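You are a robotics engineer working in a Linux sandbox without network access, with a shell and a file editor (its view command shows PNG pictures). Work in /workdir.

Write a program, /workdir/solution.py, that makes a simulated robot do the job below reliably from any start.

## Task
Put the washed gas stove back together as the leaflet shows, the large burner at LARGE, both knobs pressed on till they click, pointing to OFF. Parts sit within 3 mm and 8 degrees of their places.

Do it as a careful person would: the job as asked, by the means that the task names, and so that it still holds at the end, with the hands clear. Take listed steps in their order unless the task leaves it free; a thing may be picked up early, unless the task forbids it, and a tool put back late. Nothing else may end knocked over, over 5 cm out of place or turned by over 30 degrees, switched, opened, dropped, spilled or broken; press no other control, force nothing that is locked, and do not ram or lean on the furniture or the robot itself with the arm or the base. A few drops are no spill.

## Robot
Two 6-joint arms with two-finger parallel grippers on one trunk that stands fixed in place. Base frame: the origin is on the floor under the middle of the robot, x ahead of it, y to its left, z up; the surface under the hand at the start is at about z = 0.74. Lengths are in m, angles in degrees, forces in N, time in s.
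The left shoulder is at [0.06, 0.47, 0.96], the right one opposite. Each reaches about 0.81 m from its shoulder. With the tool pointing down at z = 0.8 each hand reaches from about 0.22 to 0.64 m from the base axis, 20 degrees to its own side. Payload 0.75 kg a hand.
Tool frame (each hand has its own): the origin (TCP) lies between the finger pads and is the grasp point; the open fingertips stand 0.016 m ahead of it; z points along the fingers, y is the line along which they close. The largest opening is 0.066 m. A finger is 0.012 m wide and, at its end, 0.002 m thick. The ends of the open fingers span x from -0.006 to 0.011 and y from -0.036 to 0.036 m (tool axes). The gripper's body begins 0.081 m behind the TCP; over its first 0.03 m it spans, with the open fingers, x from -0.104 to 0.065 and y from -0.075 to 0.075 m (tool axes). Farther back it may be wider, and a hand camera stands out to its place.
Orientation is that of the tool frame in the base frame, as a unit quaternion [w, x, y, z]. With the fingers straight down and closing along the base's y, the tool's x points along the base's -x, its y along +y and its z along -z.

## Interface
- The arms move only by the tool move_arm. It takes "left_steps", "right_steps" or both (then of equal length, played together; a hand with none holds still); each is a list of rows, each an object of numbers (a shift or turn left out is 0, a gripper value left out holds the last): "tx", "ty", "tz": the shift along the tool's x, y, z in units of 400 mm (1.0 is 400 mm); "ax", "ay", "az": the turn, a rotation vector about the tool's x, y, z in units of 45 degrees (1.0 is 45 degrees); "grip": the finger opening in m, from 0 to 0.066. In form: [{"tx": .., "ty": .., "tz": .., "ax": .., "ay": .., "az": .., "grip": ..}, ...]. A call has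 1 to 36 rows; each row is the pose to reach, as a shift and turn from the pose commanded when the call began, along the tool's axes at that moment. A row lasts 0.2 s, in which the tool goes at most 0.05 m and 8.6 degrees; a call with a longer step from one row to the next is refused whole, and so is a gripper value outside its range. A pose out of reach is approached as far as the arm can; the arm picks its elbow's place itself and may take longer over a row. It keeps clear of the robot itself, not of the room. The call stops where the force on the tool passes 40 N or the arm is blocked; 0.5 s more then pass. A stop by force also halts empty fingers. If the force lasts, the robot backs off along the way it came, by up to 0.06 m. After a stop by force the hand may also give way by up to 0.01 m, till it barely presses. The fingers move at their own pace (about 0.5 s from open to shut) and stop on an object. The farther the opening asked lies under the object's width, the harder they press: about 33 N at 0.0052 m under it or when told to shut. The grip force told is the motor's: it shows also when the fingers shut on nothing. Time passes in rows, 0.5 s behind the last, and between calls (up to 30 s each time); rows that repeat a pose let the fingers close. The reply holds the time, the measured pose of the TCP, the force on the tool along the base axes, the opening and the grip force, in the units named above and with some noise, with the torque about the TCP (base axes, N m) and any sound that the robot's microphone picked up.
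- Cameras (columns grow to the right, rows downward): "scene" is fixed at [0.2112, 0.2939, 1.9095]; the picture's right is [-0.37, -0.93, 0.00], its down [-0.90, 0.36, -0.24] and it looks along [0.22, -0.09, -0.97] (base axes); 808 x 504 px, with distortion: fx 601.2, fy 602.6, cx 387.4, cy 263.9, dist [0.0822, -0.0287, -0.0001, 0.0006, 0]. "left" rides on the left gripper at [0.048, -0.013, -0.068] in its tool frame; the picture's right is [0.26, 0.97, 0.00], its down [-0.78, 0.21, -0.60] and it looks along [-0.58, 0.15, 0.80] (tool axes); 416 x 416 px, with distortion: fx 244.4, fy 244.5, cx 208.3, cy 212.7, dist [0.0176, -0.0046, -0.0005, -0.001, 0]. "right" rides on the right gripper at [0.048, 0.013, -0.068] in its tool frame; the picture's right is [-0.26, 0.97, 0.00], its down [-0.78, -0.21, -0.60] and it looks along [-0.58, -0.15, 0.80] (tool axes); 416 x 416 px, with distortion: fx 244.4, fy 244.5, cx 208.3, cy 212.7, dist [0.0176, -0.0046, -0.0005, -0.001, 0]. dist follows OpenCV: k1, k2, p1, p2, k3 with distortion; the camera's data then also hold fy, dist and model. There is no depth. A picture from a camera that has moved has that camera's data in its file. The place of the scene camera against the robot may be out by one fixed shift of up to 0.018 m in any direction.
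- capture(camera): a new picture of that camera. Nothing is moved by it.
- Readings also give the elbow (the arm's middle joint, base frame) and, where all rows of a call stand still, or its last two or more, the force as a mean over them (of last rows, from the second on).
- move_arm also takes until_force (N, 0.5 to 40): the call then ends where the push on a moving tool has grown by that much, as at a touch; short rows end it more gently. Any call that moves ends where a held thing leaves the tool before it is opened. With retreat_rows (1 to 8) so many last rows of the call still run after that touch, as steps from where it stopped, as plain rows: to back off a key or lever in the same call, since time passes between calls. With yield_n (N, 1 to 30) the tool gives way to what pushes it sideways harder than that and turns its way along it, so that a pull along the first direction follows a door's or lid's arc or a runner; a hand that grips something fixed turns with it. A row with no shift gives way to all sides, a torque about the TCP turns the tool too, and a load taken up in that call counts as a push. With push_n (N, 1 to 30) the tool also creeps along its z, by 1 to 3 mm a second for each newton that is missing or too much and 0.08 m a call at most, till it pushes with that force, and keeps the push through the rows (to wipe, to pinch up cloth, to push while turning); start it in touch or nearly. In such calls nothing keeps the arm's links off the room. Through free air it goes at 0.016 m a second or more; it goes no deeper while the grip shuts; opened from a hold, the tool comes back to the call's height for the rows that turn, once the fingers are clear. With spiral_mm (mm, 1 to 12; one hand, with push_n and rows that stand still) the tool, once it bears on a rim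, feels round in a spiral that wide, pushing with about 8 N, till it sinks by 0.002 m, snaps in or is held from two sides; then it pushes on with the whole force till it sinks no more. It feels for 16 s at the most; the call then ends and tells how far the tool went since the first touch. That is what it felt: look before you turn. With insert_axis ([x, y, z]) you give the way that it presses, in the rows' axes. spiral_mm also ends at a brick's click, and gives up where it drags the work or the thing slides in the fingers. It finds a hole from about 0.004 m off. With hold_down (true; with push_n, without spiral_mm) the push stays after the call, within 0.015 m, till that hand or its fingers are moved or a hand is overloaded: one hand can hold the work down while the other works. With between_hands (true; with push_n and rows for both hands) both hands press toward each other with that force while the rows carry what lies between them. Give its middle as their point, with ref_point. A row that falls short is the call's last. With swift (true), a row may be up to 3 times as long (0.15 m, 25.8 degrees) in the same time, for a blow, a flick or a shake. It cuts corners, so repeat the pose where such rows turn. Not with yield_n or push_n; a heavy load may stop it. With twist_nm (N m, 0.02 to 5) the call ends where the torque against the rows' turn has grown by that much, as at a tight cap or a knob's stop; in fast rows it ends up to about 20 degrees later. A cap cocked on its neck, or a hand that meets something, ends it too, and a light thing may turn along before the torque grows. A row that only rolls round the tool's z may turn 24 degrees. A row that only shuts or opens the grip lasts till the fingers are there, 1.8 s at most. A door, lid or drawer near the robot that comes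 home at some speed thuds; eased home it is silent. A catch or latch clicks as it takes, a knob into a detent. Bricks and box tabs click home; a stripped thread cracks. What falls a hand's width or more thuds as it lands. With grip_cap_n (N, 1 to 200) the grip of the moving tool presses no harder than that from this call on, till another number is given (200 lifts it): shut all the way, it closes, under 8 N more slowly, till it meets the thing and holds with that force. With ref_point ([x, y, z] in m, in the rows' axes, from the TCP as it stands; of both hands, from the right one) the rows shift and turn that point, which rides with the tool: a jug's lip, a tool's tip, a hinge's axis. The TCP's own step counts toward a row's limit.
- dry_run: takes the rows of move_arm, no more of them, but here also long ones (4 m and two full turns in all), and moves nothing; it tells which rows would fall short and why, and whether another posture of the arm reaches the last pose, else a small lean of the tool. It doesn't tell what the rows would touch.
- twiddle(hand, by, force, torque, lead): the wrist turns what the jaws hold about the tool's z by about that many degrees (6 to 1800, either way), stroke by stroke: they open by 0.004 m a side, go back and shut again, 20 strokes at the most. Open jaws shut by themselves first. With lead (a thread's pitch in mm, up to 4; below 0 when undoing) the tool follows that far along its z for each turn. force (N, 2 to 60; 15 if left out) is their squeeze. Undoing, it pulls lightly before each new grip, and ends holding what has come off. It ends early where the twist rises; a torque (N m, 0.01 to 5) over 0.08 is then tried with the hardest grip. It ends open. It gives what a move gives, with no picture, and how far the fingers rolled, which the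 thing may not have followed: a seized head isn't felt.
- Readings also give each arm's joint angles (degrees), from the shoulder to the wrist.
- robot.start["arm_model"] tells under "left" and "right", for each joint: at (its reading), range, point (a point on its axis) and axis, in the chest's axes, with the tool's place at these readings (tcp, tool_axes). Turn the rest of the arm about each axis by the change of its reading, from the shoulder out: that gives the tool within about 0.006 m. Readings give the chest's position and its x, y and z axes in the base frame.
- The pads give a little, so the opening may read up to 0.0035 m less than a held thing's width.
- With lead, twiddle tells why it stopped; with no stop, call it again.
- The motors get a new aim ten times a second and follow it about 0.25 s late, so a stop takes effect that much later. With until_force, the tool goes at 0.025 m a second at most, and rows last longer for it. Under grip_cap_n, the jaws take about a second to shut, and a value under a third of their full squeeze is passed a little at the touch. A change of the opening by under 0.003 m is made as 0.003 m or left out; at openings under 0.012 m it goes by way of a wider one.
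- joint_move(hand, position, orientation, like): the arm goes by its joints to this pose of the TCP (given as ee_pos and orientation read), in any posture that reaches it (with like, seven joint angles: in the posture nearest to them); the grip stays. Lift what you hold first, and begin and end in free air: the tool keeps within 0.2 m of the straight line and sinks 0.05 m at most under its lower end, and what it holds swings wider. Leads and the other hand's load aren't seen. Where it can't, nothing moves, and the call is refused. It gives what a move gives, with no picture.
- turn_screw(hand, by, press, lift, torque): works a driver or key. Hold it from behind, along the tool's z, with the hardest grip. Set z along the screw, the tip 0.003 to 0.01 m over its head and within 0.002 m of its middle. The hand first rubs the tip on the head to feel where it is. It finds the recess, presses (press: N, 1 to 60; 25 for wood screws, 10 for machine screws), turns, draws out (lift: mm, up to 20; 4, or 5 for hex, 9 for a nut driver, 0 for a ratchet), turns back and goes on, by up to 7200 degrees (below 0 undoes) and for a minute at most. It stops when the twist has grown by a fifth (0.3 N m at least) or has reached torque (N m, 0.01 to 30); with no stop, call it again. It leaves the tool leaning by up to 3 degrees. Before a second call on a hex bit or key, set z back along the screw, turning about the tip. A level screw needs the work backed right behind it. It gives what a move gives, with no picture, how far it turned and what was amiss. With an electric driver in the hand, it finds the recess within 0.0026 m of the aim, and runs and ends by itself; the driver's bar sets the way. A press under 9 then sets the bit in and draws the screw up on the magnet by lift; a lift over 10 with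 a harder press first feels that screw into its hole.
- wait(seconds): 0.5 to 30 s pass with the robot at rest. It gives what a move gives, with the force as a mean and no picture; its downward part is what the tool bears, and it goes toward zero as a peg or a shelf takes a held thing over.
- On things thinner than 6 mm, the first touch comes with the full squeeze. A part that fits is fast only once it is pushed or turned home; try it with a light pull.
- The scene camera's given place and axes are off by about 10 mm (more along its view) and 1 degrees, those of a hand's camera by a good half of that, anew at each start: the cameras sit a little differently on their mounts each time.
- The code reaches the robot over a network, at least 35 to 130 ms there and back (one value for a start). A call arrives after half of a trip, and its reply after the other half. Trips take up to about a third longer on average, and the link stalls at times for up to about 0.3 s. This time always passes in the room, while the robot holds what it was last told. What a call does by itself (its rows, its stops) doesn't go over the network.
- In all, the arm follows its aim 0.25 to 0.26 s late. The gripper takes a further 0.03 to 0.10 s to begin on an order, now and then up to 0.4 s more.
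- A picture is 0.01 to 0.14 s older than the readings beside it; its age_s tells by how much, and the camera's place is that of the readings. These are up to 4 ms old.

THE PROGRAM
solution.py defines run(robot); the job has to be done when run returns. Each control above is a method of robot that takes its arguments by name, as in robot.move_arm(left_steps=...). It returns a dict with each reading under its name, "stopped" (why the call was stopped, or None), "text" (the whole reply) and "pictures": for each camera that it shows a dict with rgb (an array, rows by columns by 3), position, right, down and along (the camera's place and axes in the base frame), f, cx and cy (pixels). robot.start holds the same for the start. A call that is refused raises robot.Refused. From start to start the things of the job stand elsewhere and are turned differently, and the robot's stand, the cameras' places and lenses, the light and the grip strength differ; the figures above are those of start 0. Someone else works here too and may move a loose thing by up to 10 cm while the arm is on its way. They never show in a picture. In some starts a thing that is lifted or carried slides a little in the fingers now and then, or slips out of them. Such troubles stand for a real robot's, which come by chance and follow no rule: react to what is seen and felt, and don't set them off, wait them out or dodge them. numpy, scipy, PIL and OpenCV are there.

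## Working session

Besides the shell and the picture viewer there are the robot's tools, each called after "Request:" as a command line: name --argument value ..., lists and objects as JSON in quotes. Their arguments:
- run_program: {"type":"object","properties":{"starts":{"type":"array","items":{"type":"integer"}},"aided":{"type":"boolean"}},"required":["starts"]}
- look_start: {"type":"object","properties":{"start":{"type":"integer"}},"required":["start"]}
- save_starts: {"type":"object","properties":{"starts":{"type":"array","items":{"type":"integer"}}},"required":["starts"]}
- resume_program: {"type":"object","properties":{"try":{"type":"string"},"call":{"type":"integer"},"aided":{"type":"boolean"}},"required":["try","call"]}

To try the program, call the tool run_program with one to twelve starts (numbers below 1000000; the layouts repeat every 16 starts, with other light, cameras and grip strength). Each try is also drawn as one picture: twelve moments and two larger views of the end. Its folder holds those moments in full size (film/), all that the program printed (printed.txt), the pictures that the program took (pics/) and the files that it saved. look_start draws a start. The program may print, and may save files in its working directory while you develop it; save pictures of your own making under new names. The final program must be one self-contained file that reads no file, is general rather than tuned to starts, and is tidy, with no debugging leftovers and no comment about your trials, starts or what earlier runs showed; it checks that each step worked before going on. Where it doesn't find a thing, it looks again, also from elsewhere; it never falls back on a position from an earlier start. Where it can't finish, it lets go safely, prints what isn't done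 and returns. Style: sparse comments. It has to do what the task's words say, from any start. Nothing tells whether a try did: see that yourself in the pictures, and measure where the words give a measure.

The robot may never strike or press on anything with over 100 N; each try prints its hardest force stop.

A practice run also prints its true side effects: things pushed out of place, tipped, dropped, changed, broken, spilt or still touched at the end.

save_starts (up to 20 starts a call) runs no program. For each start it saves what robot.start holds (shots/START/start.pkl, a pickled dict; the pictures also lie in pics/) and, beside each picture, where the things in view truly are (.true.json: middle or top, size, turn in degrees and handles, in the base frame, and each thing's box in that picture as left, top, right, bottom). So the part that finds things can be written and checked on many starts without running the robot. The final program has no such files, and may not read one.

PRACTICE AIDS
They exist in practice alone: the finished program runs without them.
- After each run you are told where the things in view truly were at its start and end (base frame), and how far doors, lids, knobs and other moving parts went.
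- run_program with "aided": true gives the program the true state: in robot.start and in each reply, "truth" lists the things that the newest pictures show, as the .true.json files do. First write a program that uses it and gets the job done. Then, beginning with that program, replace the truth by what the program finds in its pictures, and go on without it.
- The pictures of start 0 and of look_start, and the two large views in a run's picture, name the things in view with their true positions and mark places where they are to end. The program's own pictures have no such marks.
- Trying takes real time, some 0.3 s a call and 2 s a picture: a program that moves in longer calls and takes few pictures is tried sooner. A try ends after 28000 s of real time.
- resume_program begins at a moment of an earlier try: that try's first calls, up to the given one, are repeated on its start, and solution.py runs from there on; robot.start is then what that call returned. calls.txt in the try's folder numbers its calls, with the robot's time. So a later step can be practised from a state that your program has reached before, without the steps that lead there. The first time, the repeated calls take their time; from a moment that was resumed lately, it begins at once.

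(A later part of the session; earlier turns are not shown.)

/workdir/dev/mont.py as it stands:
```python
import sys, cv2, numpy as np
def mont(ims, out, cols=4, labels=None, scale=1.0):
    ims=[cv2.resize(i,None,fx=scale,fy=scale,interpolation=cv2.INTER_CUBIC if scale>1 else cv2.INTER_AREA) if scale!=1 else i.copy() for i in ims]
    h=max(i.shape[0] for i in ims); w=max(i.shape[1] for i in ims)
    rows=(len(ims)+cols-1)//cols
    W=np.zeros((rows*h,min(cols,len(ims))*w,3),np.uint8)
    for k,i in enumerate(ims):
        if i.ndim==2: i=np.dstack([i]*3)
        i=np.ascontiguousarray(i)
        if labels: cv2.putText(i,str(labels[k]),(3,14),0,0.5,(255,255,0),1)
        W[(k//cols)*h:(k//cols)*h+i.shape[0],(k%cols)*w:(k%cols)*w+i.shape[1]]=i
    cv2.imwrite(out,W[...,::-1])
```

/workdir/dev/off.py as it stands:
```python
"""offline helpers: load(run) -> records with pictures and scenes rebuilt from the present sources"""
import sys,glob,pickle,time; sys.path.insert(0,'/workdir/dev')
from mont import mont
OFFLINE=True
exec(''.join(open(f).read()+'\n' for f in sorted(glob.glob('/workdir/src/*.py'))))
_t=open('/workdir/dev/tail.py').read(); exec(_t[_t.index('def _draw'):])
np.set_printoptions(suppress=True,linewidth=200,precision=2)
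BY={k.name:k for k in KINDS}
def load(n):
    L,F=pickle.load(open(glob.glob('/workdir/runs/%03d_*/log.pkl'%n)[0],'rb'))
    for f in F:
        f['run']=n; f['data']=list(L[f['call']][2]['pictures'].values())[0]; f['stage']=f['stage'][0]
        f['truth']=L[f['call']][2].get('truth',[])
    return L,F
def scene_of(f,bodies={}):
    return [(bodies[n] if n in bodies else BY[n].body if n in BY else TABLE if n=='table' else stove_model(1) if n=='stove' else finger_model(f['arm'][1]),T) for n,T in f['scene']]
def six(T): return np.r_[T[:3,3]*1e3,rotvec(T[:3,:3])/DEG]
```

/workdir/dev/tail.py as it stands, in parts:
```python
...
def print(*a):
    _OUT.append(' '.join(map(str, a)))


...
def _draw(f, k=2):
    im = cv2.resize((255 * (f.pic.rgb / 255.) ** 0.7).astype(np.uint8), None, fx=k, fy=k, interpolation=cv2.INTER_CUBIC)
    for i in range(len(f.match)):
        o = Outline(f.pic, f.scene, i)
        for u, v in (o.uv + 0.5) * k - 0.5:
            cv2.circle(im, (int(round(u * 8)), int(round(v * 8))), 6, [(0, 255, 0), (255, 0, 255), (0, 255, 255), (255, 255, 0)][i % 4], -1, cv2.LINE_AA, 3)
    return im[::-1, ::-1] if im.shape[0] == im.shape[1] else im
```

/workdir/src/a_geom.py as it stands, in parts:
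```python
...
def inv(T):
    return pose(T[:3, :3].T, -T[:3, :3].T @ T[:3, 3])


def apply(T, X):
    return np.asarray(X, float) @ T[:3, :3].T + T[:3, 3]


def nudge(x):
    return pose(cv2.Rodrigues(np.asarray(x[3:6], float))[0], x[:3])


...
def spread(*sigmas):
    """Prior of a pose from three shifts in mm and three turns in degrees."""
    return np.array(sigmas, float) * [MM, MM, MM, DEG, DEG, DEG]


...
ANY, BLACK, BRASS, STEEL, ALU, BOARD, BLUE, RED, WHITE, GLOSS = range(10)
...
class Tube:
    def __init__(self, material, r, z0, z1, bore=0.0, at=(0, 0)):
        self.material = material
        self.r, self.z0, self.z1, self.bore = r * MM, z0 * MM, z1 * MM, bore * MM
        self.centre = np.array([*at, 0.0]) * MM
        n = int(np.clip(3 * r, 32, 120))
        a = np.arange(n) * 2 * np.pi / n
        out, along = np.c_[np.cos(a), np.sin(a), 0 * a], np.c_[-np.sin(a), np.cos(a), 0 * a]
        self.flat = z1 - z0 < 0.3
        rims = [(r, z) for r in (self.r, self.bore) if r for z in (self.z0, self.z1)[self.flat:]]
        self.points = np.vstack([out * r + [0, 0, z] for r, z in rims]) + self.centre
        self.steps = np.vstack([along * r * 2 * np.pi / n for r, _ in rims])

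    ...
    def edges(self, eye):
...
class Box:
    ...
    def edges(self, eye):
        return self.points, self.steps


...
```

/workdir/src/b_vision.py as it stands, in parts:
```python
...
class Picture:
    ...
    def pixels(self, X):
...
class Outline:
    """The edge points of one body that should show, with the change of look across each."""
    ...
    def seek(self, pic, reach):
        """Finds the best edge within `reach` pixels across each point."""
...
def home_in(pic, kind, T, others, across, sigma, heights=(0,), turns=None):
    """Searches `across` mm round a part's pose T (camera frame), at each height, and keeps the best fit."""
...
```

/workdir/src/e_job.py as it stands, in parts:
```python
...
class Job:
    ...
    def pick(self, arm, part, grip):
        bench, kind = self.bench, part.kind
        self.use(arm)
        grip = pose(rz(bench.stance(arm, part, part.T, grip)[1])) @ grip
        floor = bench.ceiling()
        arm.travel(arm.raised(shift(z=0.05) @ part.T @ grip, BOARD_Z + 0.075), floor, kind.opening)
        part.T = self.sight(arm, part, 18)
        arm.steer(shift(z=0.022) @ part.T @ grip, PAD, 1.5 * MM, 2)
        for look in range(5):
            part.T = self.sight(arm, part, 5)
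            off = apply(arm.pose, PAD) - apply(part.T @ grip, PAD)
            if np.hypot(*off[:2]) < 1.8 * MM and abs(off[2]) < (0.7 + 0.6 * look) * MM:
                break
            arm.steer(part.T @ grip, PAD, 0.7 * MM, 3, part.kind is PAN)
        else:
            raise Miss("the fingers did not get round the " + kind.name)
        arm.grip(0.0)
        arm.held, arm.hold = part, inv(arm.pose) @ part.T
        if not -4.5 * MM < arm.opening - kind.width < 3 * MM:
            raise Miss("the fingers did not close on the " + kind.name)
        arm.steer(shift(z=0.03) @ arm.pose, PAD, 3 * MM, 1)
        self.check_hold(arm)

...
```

View /workdir/tmp/a.png

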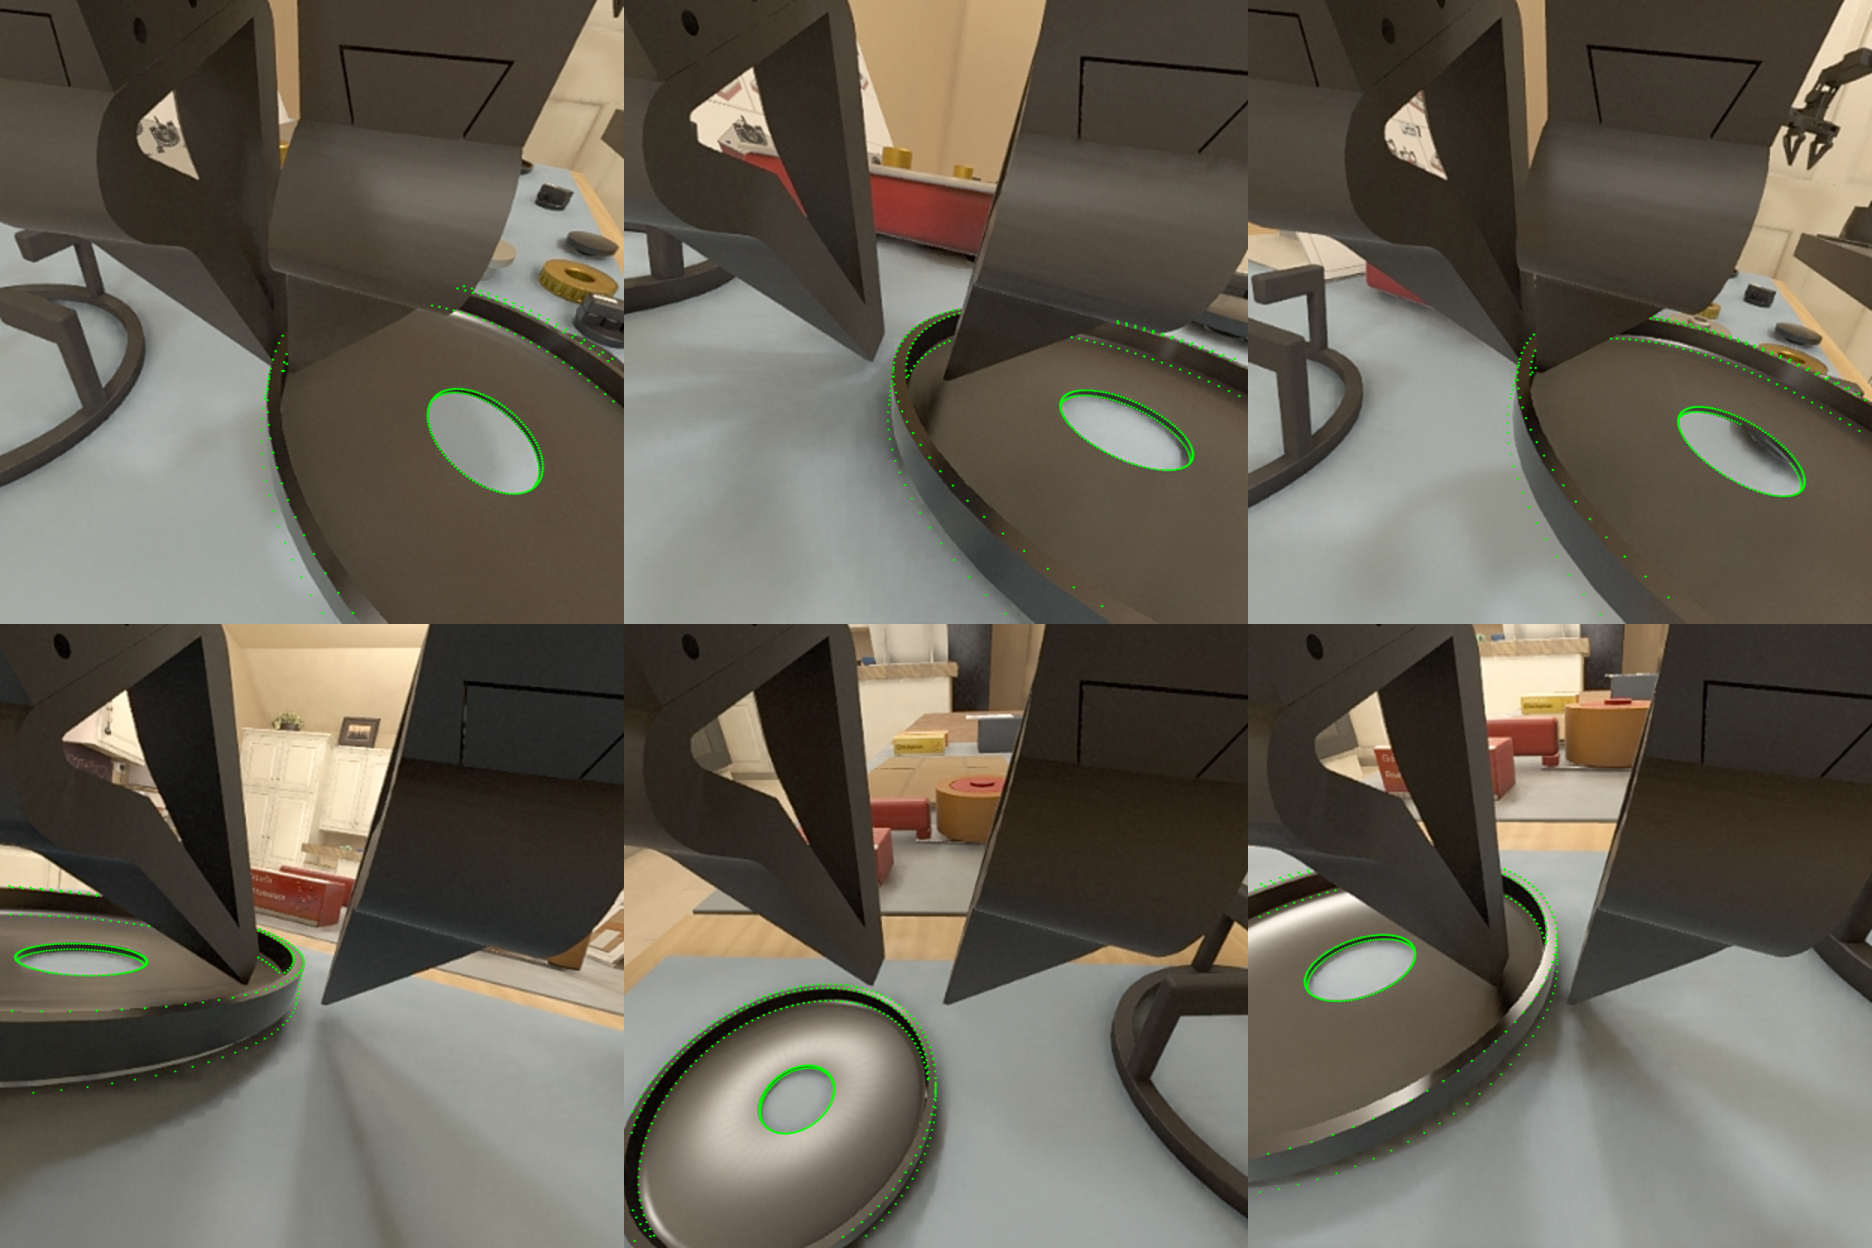

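```bash
cd /workdir && sed -i 's/n = int(np.clip(3 \* r, 32, 120))/n = int(np.clip(4.5 * r, 32, 220))/' src/a_geom.py && cat > dev/dims.py <<'EOF'
exec(open('/workdir/dev/off.py').read())
def bundle(name, make, g0, gs, groups, reaches=(6,4,3,2,2), vs=spread(.3,.3,.3,.08,.08,.08), ps=spread(5,5,5,2,2,3), verbose=True):
    """groups: lists of (record, index of the body in its scene); within a group the body stands still in the world"""
    g=np.array(g0,float); gs=np.array(gs,float); ng=len(g)
    V=[]
    for gi,G in enumerate(groups):
        f,i=G[-1]; W=f['cam']@f['scene'][i][1]
        for f,i in G: V.append(dict(f=f,i=i,gi=gi,pic=Picture(f['data']),T0=inv(f['cam'])@W))
    n=ng+6*len(groups)+6*len(V); sig=np.r_[gs,np.tile(ps,len(groups)),np.tile(vs,len(V))]; u=np.zeros(n)
    def parts(k,v): return np.r_[0:ng,ng+6*v['gi']:ng+6*v['gi']+6,ng+6*len(groups)+6*k:ng+6*len(groups)+6*k+6]
    def Tof(v,x): return v['T0']@nudge(x[ng:ng+6])@nudge(x[ng+6:])
    for reach in reaches:
        S=[]
        bodies=[make(g+(u[:ng]+1e-4*e)*gs) for e in np.vstack([np.zeros(ng),np.eye(ng)])]
        for k,v in enumerate(V):
            ix=parts(k,v); x=u[ix]*sig[ix]; T=Tof(v,x); sc=scene_of(v['f'],{name:bodies[0]}); sc[v['i']]=(bodies[0],T); v['sc']=sc
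            o=Outline(v['pic'],sc,v['i'])
            if len(o.P)<5: continue
            o.seek(v['pic'],reach); eye=inv(T)[:3,3]
            full=[np.vstack([s.edges(eye)[0] for s in b]) for b in bodies]
            D={tuple(p):j for j,p in enumerate(full[0])}; idx=[D[tuple(p)] for p in o.P]
            mis=lambda P,T:((v['pic'].pixels(apply(T,P))-o.found)*o.normal).sum(1)
            r=mis(o.P,T); J=[(mis(F[idx],T)-r)*1e4 if len(F)==len(full[0]) else 0*r for F in full[1:]]
            J+=[(mis(o.P,Tof(v,x+1e-4*sig[ix]*e))-r)*1e4 for e in np.eye(len(ix))[ng:]]
            S.append((ix,r,np.stack(J,1),o.weight,v,o))
        step=np.zeros(n)
        for scale in np.geomspace(reach,max(.6,reach/5),6):
            H=np.eye(n); b=u.copy()
            for ix,r,J,w0,v,o in S:
                w=w0/(1+((r+J@step[ix])/scale)**2)**2/1.2**2
                H[np.ix_(ix,ix)]+=J.T@(J*w[:,None]); b[ix]+=J.T@(w*r)
            step=-np.linalg.solve(H,b)
        u+=step
    for ix,r,J,w0,v,o in S: v['match']=np.array([w0@(np.abs(r+J@step[ix])<1)/(o.span.sum()+3)])
    out=g+u[:ng]*gs
    if verbose: print(name,'views',len(S),'match %.2f'%np.mean([v['match'][0] for *_,v,o in S]),'\n  ',out,'\n  ',np.sqrt(np.diag(np.linalg.inv(H))[:ng])*gs)
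    return out,[v for *_,v,o in S]
def sights(runs,name,held=True,refit=True):
    G=[]
    for n in runs:
        L,F=load(n); cur=None
        for f in F:
            if f['scene'][0][0]!=name or f['stage'] not in('sight','check_hold','watch') or f['match'][0]<.4: cur=None; continue
            if f['stage']=='sight':
                if refit:
                    sc=scene_of(f); T,fit=home_in(Picture(f['data']),BY[name],sc[0][1],sc[1:],6,spread(4,4,3,1,1,6),(-4,0,4),[np.eye(4)]); f['scene'][0]=(name,T)
                if cur is None or len(cur)>=3 and np.linalg.norm((f['cam']-cur[-1][0]['cam'])[:3,3])>.03: cur=[]; G.append(cur)
                if len(cur)<3: cur.append((f,0))
            else:
                cur=None
                if held and f['stage']=='check_hold': G.append([(f,0)])
    return G
def show(V,ks,cols=3,scale=.75,crop=None):
    class F: pass
    ims=[]
    for k in ks:
        v=V[k]; f=F(); f.pic=v['pic']; f.scene=[v['sc'][v['i']]]+[s for j,s in enumerate(v['sc']) if j!=v['i']]; f.match=[0]
        im=_draw(f); ims.append(im if crop is None else im[crop[1]:crop[3],crop[0]:crop[2]])
    mont(ims,'/workdir/tmp/a.png',cols,[f"{V[k]['f']['run']}/{V[k]['f']['call']}" for k in ks],scale)
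EOF
cat > tmp/t2.py <<'EOF'
exec(open('dev/dims.py').read())
def pan(g):
    r,h,ri,f,rh,z0=g
    return [Tube(BLACK,r,z0,h,ri),Tube(GLOSS,r,h,h+.01,ri),Tube(BLACK,ri,0,f,rh),Tube(GLOSS,ri,f,f+.01,rh)]
G=sights((10,11,12),'drip pan',False)
print([len(g) for g in G])
g,V=bundle('drip pan',pan,[58.5,11.6,55.6,1.8,15.3,0.3],[2,2,2,1,1,1],G,(10,8,6,4,3,2,2))
print(np.array([v['match'][0] for v in V]))
show(V,[3,5,8,11],2,.9)
EOF
python3 tmp/t2.py
```

```text
[3, 3, 3, 3, 3, 3, 3, 3]Traceback (most recent call last):
  File "/workdir/tmp/t2.py", line 7, in <module>
    g,V=bundle('drip pan',pan,[58.5,11.6,55.6,1.8,15.3,0.3],[2,2,2,1,1,1],G,(10,8,6,4,3,2,2))
        ~~~~~~^^^^^^^^^^^^^^^^^^^^^^^^^^^^^^^^^^^^^^^^^^^^^^^^^^^^^^^^^^^^^^^^^^^^^^^^^^^^^^^
  File "<string>", line 14, in bundle
  File "/workdir/tmp/t2.py", line 4, in pan
    return [Tube(BLACK,r,z0,h,ri),Tube(GLOSS,r,h,h+.01,ri),Tube(BLACK,ri,0,f,rh),Tube(GLOSS,ri,f,f+.01,rh)]
            ~~~~^^^^^^^^^^^^^^^^^
  File "<string>", line 121, in __init__
TypeError: slice indices must be integers or None or have an __index__ method
```

View /workdir/tmp/a.png

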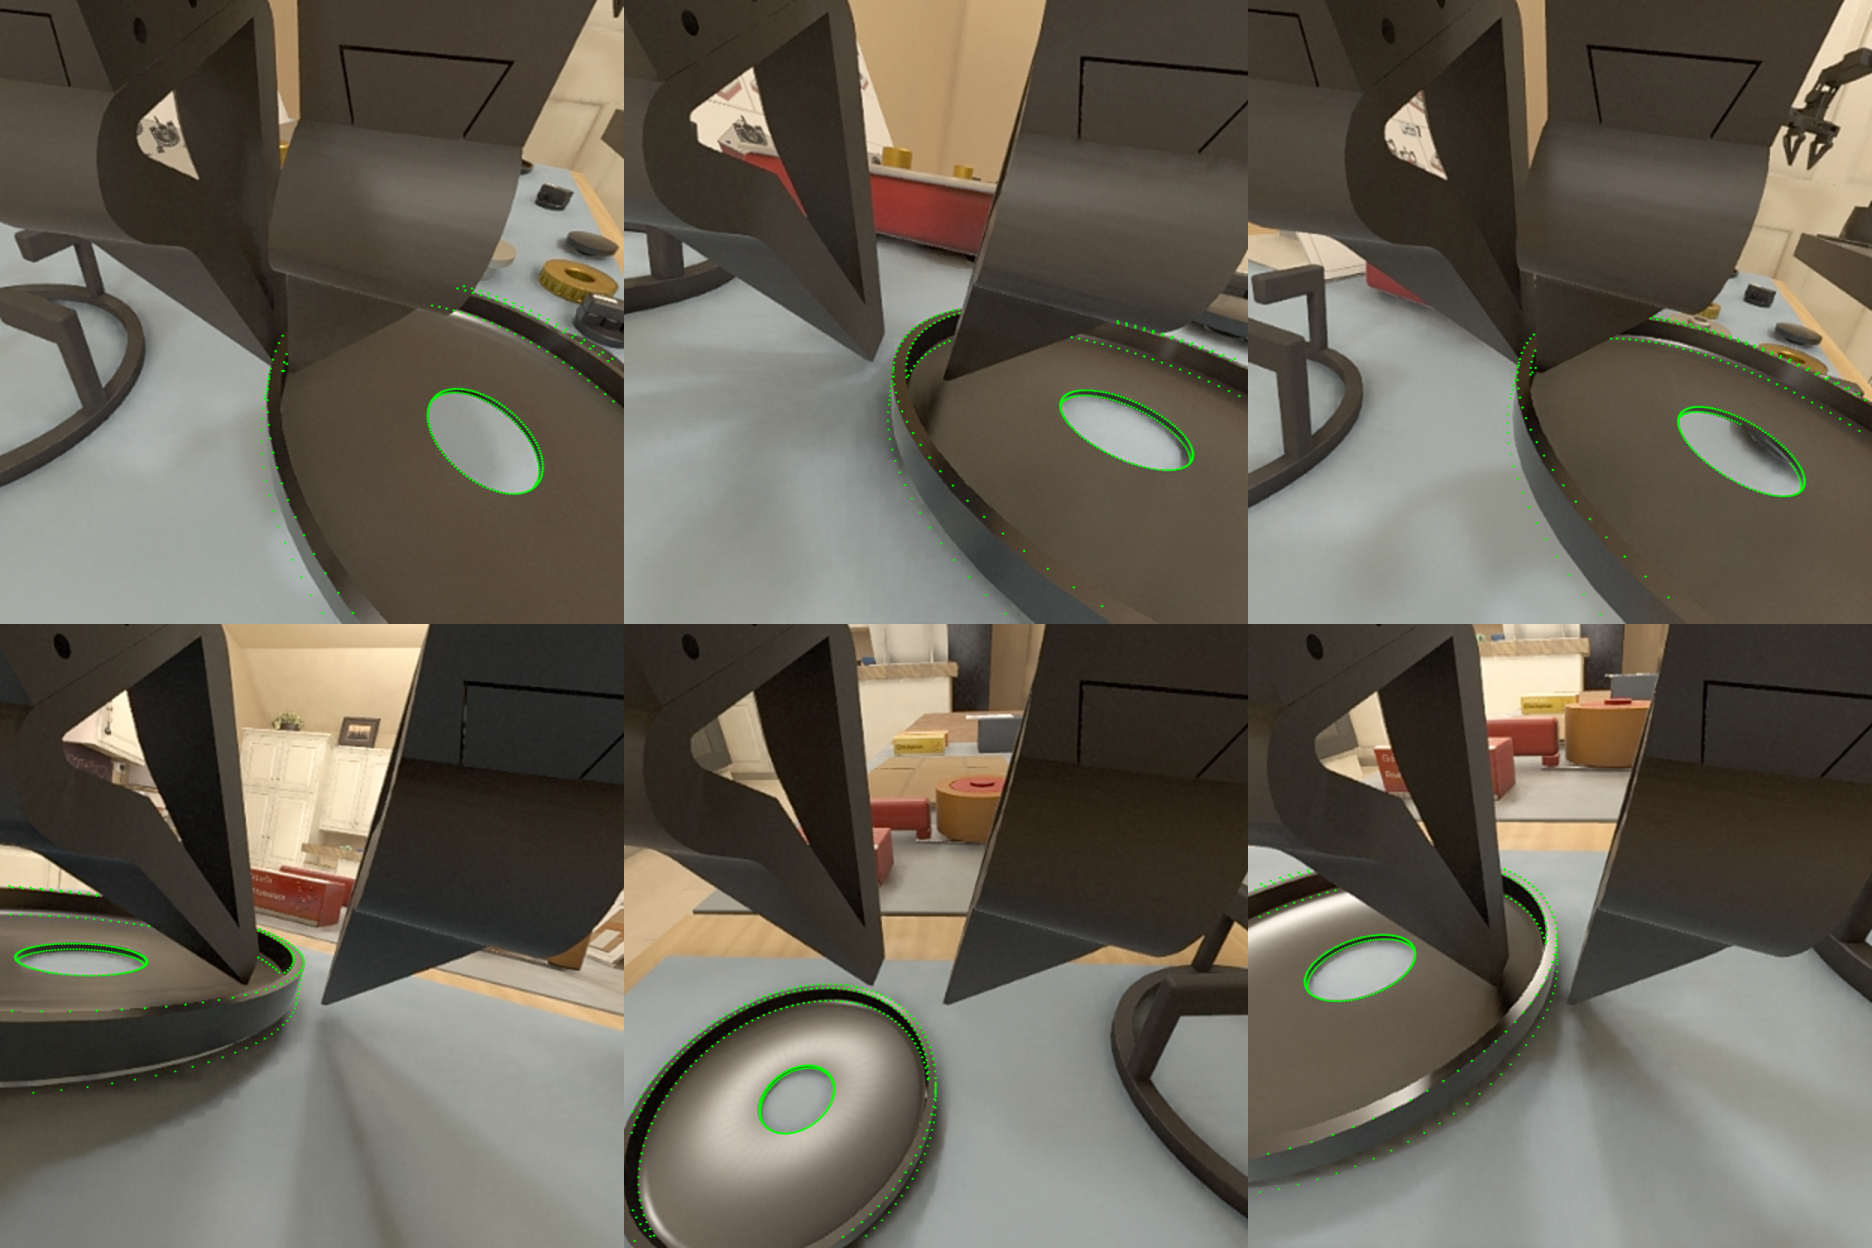

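```bash
cd /workdir && sed -i 's/self.flat = z1 - z0 < 0.3/self.flat = bool(z1 - z0 < 0.3)/' src/a_geom.py && sed -i 's/show(V,\[3,5,8,11\],2,.9)/show(V,[3,5,8,11],4,.58)/' tmp/t2.py && python3 tmp/t2.py
```

```text
[3, 3, 3, 3, 3, 3, 3, 3]
drip pan views 24 match 0.71 
   [59.69 10.86 56.74  1.99 15.27 -0.42] 
   [0.13 0.05 0.12 0.05 0.04 0.22]
[0.82 0.65 0.72 0.84 0.74 0.72 0.92 0.7  0.58 0.69 0.74 0.66 0.77 0.65 0.68 0.77 0.63 0.66 0.77 0.6  0.68 0.78 0.63 0.67]
```

View /workdir/tmp/a.png

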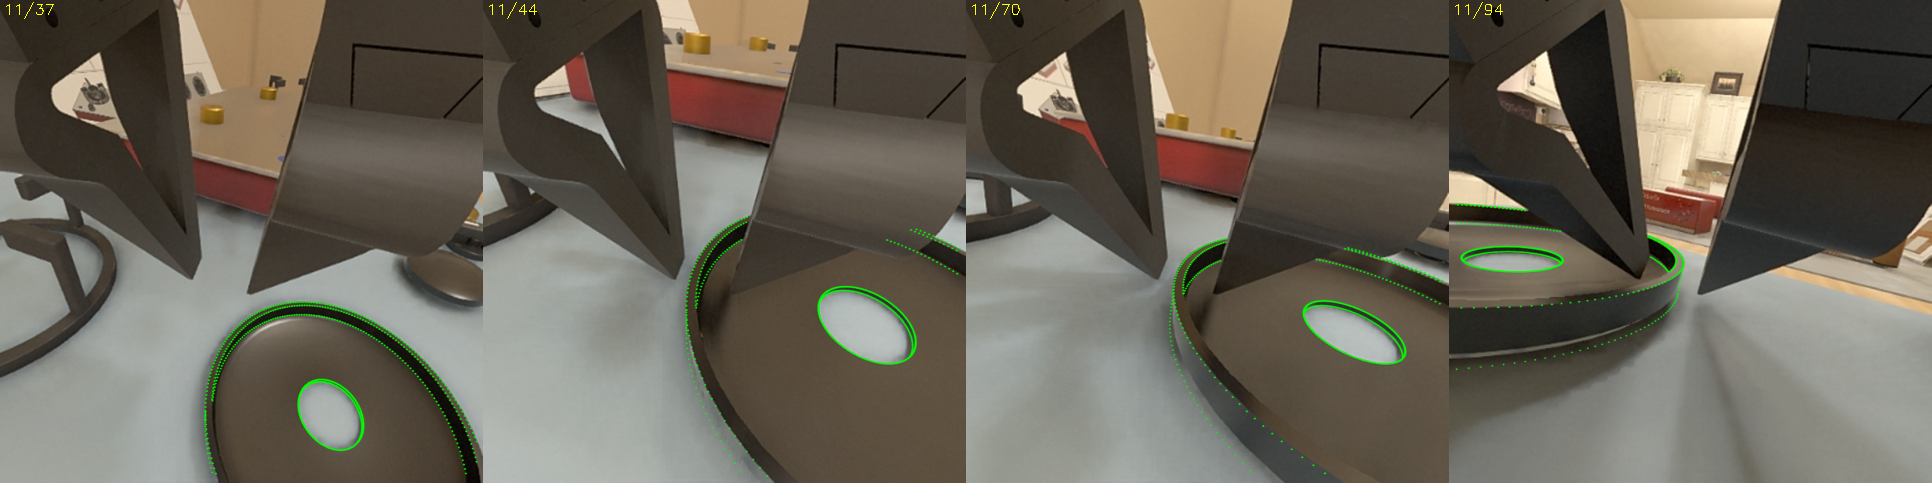

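```bash
cd /workdir; wc -l src/*.py dev/*.py; cat src/a_geom.py
```

```text
  267 src/a_geom.py
  257 src/b_vision.py
  215 src/c_arm.py
  118 src/d_plan.py
  307 src/e_job.py
   56 dev/base0.py
   88 dev/base1.py
   59 dev/dims.py
   18 dev/geo.py
   12 dev/mont.py
   17 dev/off.py
    8 dev/show.py
  118 dev/tail.py
  209 dev/vis1.py
 1749 total
"""Puts a two-burner gas stove back together in the order of its leaflet.

Every part is found and followed by fitting the outline of a simple solid model to
the pictures. The arms calibrate themselves on the stove first; each part is then
steered onto its seat by the hand camera and checked after it has been let go.
"""
import cv2
import numpy as np
from scipy.optimize import least_squares
from scipy.spatial.transform import Rotation

MM = 1e-3
DEG = np.pi / 180
BOARD_Z = 0.746
DECK = 0.056
UP = np.array([0, 0, 1.0])


class Miss(Exception):
    """A step did not work and has to be tried afresh."""


# ---------------------------------------------------------------- poses

def rx(a):
    c, s = np.cos(a * DEG), np.sin(a * DEG)
    return np.array([[1, 0, 0], [0, c, -s], [0, s, c]])


def ry(a):
    c, s = np.cos(a * DEG), np.sin(a * DEG)
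    return np.array([[c, 0, s], [0, 1, 0], [-s, 0, c]])


def rz(a):
    c, s = np.cos(a * DEG), np.sin(a * DEG)
    return np.array([[c, -s, 0], [s, c, 0], [0, 0, 1]])


def rotvec(R):
    return Rotation.from_matrix(R).as_rotvec()


def pose(R=None, p=(0, 0, 0)):
    T = np.eye(4)
    if R is not None:
        T[:3, :3] = R
    T[:3, 3] = p
    return T


def shift(x=0.0, y=0.0, z=0.0):
    return pose(None, (x, y, z))


def inv(T):
    return pose(T[:3, :3].T, -T[:3, :3].T @ T[:3, 3])


def apply(T, X):
    return np.asarray(X, float) @ T[:3, :3].T + T[:3, 3]


def nudge(x):
    return pose(cv2.Rodrigues(np.asarray(x[3:6], float))[0], x[:3])


def between(A, B, f):
    turn = cv2.Rodrigues(rotvec(A[:3, :3].T @ B[:3, :3]) * f)[0]
    return pose(A[:3, :3] @ turn, A[:3, 3] + f * (B[:3, 3] - A[:3, 3]))


def yaw_of(T):
    return np.arctan2(T[1, 0] - T[0, 1], T[0, 0] + T[1, 1]) / DEG


def lean_of(T):
    return np.arccos(np.clip(T[2, 2], -1, 1)) / DEG


def level(T):
    return pose(rz(yaw_of(T)), T[:3, 3])


def wrap(a, period=360):
    return (a + period / 2) % period - period / 2


def pointing(azimuth, tilt):
    """Tool axes for fingers that lean `tilt` degrees from straight down toward `azimuth`."""
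    return rz(azimuth) @ ry(-tilt) @ np.diag([-1.0, 1.0, -1.0])


def spread(*sigmas):
    """Prior of a pose from three shifts in mm and three turns in degrees."""
    return np.array(sigmas, float) * [MM, MM, MM, DEG, DEG, DEG]


def grid(*axes):
    return np.stack(np.meshgrid(*axes), -1).reshape(-1, len(axes))


# ---------------------------------------------------------------- solids (given in mm)

# How each material looks: brightness, red against blue, red against green.
ANY, BLACK, BRASS, STEEL, ALU, BOARD, BLUE, RED, WHITE, GLOSS = range(10)
LOOK = np.array([[1.15, 0.15, 0.1], [0.3, 0.12, 0.1], [0.9, 0.85, 0.4], [1.2, 0.28, 0.2],
                 [1.15, 0.2, 0.12], [1.15, -0.08, -0.1], [0.85, -0.65, -0.35],
                 [0.4, 0.6, 0.9], [1.6, 0.15, 0.1], [0.7, 0.25, 0.15]])


class Tube:
    def __init__(self, material, r, z0, z1, bore=0.0, at=(0, 0)):
        self.material = material
        self.r, self.z0, self.z1, self.bore = r * MM, z0 * MM, z1 * MM, bore * MM
        self.centre = np.array([*at, 0.0]) * MM
        n = int(np.clip(4.5 * r, 32, 220))
        a = np.arange(n) * 2 * np.pi / n
        out, along = np.c_[np.cos(a), np.sin(a), 0 * a], np.c_[-np.sin(a), np.cos(a), 0 * a]
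        self.flat = bool(z1 - z0 < 0.3)
        rims = [(r, z) for r in (self.r, self.bore) if r for z in (self.z0, self.z1)[self.flat:]]
        self.points = np.vstack([out * r + [0, 0, z] for r, z in rims]) + self.centre
        self.steps = np.vstack([along * r * 2 * np.pi / n for r, _ in rims])

    def hit(self, eye, d):
        o = eye - self.centre
        a = d[:, 0] ** 2 + d[:, 1] ** 2 + 1e-12
        b, c = (o[0] * d[:, 0] + o[1] * d[:, 1]) / a, (o[0] ** 2 + o[1] ** 2) / a
        dz = np.where(np.abs(d[:, 2]) < 1e-9, 1e-9, d[:, 2])
        ta, tb = (self.z0 - o[2]) / dz, (self.z1 - o[2]) / dz
        half = np.sqrt(np.maximum(b * b - c + self.r ** 2 / a, 0))
        t0, t1 = np.maximum(np.minimum(ta, tb), -b - half), np.minimum(np.maximum(ta, tb), -b + half)
        if self.bore:
            half = np.sqrt(np.maximum(b * b - c + self.bore ** 2 / a, 0))
            t0 = np.where(np.abs(t0 + b) < half, half - b, t0)
        return np.where((t0 < t1) & (t0 > 0), t0, np.inf)

    def edges(self, eye):
        o = eye - self.centre
        far = np.hypot(o[0], o[1])
        if self.flat or far < self.r * 1.05:
            return self.points, self.steps
        n = max(2, int((self.z1 - self.z0) / (1.2 * MM)))
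        z = np.tile(self.z0 + (np.arange(n) + 0.5) / n * (self.z1 - self.z0), 2)
        a = np.repeat(np.arctan2(o[1], o[0]) + np.array([-1, 1]) * np.arccos(self.r / far), n)
        sides = np.c_[self.r * np.cos(a), self.r * np.sin(a), z] + self.centre
        up = np.tile([0, 0, (self.z1 - self.z0) / n], (2 * n, 1))
        return np.vstack([self.points, sides]), np.vstack([self.steps, up])


class Box:
    """A box, or a frustum where `top` gives other x and y bounds for its upper face.

    A backdrop is seen a little farther away than it is, so that it never hides what stands on it.
    """

    def __init__(self, material, lo, hi, marks, yaw=0, top=None, backdrop=False):
        self.material, self.recess = material, 0.025 * backdrop
        x0, y0, x1, y1 = top or (lo[0], lo[1], hi[0], hi[1])
        V = [(x, y, lo[2]) for y in (lo[1], hi[1]) for x in (lo[0], hi[0])]
        V = np.array(V + [(x, y, hi[2]) for y in (y0, y1) for x in (x0, x1)]) @ rz(yaw).T * MM
        a, b, c = V[np.array([(0, 2, 4), (1, 3, 5), (0, 1, 4), (2, 3, 6), (0, 1, 2), (4, 5, 6)]).T]
        N = np.cross(b - a, c - a)
        self.normals = N * (np.sign((N * (a - V.mean(0))).sum(1)) / np.linalg.norm(N, axis=1))[:, None]
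        self.offsets = (self.normals * a).sum(1)
        runs = [(V[i], (V[i | bit] - V[i]) / n, k) for bit, n in zip((1, 2, 4), marks)
                for i in range(8) if not i & bit for k in range(n)]
        self.points = np.array([v + (k + 0.5) * e for v, e, k in runs]).reshape(-1, 3)
        self.steps = np.array([e for _, e, _ in runs]).reshape(-1, 3)

    def hit(self, eye, d):
        k = d @ self.normals.T
        t = (self.offsets - self.normals @ eye) / np.where(np.abs(k) < 1e-9, 1e-9, k)
        t0, t1 = np.where(k <= -1e-9, t, -np.inf).max(1), np.where(k > -1e-9, t, np.inf).min(1)
        return np.where((t0 < t1) & (t0 > 0), t0 + self.recess, np.inf)

    def edges(self, eye):
        return self.points, self.steps


def finger_model(opening):
    w, body = opening / MM / 2, []
    for s in (1, -1):
        for z0, z1, marks in ((-30, 16, (8, 0, 40)), (-62, -30, (0, 0, 0))):
            ends = []
            for z in (z0, z1):
                f = (16 - z) / 46
                y = sorted((s * (w + 0.1 + 4.35 * f), s * (w + 1.85 + 19.6 * f)))
                ends.append((-2.2 - 16 * f, y[0], 7.8 + 9.4 * f, y[1]))
            body.append(Box(BLACK, (*ends[0][:2], z0), (*ends[0][2:], z1), marks, top=ends[1]))
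    return body


# The stove's frame: origin in the middle of its deck, x toward its back, y to its left.
JET_X, SPINDLE_X, BURNER_Y, DOT_Y = 28.8, -86.2, 100.0, 167.4
HALF_DEPTH, HALF_WIDTH = 115.7, 201.6
LEAFLET_X = 135.0
TABLE = [Box(BOARD, (-298, -438, -62), (362, 438, -DECK / MM), (0, 0, 0), backdrop=True),
         Box(ANY, (LEAFLET_X, -205, -56), (LEAFLET_X + 2, 205, 210), (0, 0, 0), top=(345, -205, 347, 205))]


def stove_model(large):
    x, y = HALF_DEPTH, HALF_WIDTH
    body = [Box(STEEL, (-x, -y, -2), (x, y, 0), (40, 70, 0), backdrop=True),
            Box(RED, (3 - x, 3 - y, -45), (x - 3, y - 3, -2), (0, 0, 0), backdrop=True)]
    for s in (1, -1):
        body += [Tube(BRASS, 13.4, 0, 15.6, at=(JET_X, s * BURNER_Y)),
                 Tube(BRASS, 12.3, 15.6, 16.7, at=(JET_X, s * BURNER_Y)),
                 Tube(BLACK, 10.5, 0, 3.3, at=(SPINDLE_X, s * BURNER_Y)),
                 Tube(STEEL, 3.8, 3.3, 15.5, at=(SPINDLE_X, s * BURNER_Y)),
                 Tube(BLUE, 7.9 if s == large else 5.5, 0, 0.1, at=(SPINDLE_X, s * DOT_Y))]
    return body


class Kind:
    """A sort of part, in mm.

    period: turn in degrees after which it looks the same (0: round); grips: place of the
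    fingertips, azimuth and sideways lean of the hand in the part's frame; width: thickness
    between the pads; seat: height of its foot over the deck when fitted; entry: how far over
    that it meets what guides it.
    """

    def __init__(self, name, body, radius, height, period, grips, width, seat, entry):
        self.name, self.body, self.period = name, body, period
        self.radius, self.height, self.width = radius * MM, height * MM, width * MM
        self.grips = [(np.array(p) * MM, azimuth, lean) for p, azimuth, lean in grips]
        self.seat, self.entry = seat * MM, entry * MM
        self.material = body[0].material
        self.opening = min(0.066, self.width + 0.018)


def base_kind(size, r):
    body = [Tube(ALU, 19.6, 0, 18), Tube(ALU, r, 18, 23.7), Tube(ALU, 9.2, 23.7, 29.4, 5.6),
            Tube(BLACK, 5.6, 29.2, 29.3)]
    return Kind(size + " burner base", body, r, 29.5, 0, [((0, 0, 13.5), 0, 0)], 2 * r, 2, 14.7)


def ring_kind(size, r):
    body = [Tube(BRASS, r, 0, 12.7, 10.8)]
    return Kind(size + " flame ring", body, r, 12.7, 0, [((0, 0, 3), 0, 0)], 2 * r, 25.7, 5.8)


def cap_kind(size, r):
    body = [Tube(BLACK, r, 9.5, 15.1), Tube(BLACK, 9, 0, 9.5)]
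    return Kind(size + " burner cap", body, r, 15.5, 0, [((0, 0, 5.5), 0, 0)], 2 * r, 28.9, 9.5)


# A pan hangs a little askew in the pinch on its rim; the hand leans so that it stays level.
PAN = Kind("drip pan", [Tube(BLACK, 59.5, 0, 11.6, 56.6), Tube(GLOSS, 59.5, 11.6, 11.61, 56.6),
                        Tube(BLACK, 56.6, 0, 1.8, 15.3), Tube(GLOSS, 56.6, 1.8, 1.81, 15.3)], 59.5, 11.6, 0,
           [((0, 58.2, 1.5), 0, -6.5), ((0, -58.2, 1.5), 0, 6.5)], 2.5, 0, 16.7)
SUPPORT = Kind("pan support", [Tube(BLACK, 68.1, 0, 9.2, 61)]
               + [Box(BLACK, (61.7, -3.3, 9.2), (68.2, 3.3, 47), (0, 0, 14), a) for a in range(0, 360, 90)]
               + [Box(BLACK, (34.5, -3.3, 47), (68.2, 3.3, 60.8), (14, 3, 6), a) for a in range(0, 360, 90)],
               68.5, 61, 90, [((-43, 0, 46), 0, 0)], 6.6, 0, 11.6)
KNOB = Kind("knob", [Tube(BLACK, 18.5, 0, 5.1), Box(BLACK, (-17.5, -6.5, 5.1), (17.5, 6.5, 24.6), (20, 8, 10)),
                     Box(WHITE, (2.7, -1.8, 24.6), (16.6, 1.8, 24.8), (12, 3, 0))],
            18.5, 24.8, 360, [((0, 0, 10), 0, 0), ((0, 0, 10), 180, 0)], 13, 3.3, 12.2)
BASES = base_kind("large", 28), base_kind("small", 21)
RINGS = ring_kind("large", 26.6), ring_kind("small", 19.6)
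CAPS = cap_kind("large", 29), cap_kind("small", 22)
# The leaflet's steps, each as (part for the large burner, part for the small one).
STEPS = [(PAN, PAN), BASES, RINGS, CAPS, (SUPPORT, SUPPORT), (KNOB, KNOB)]
KINDS = [PAN, *BASES, *RINGS, *CAPS, SUPPORT, KNOB]
```

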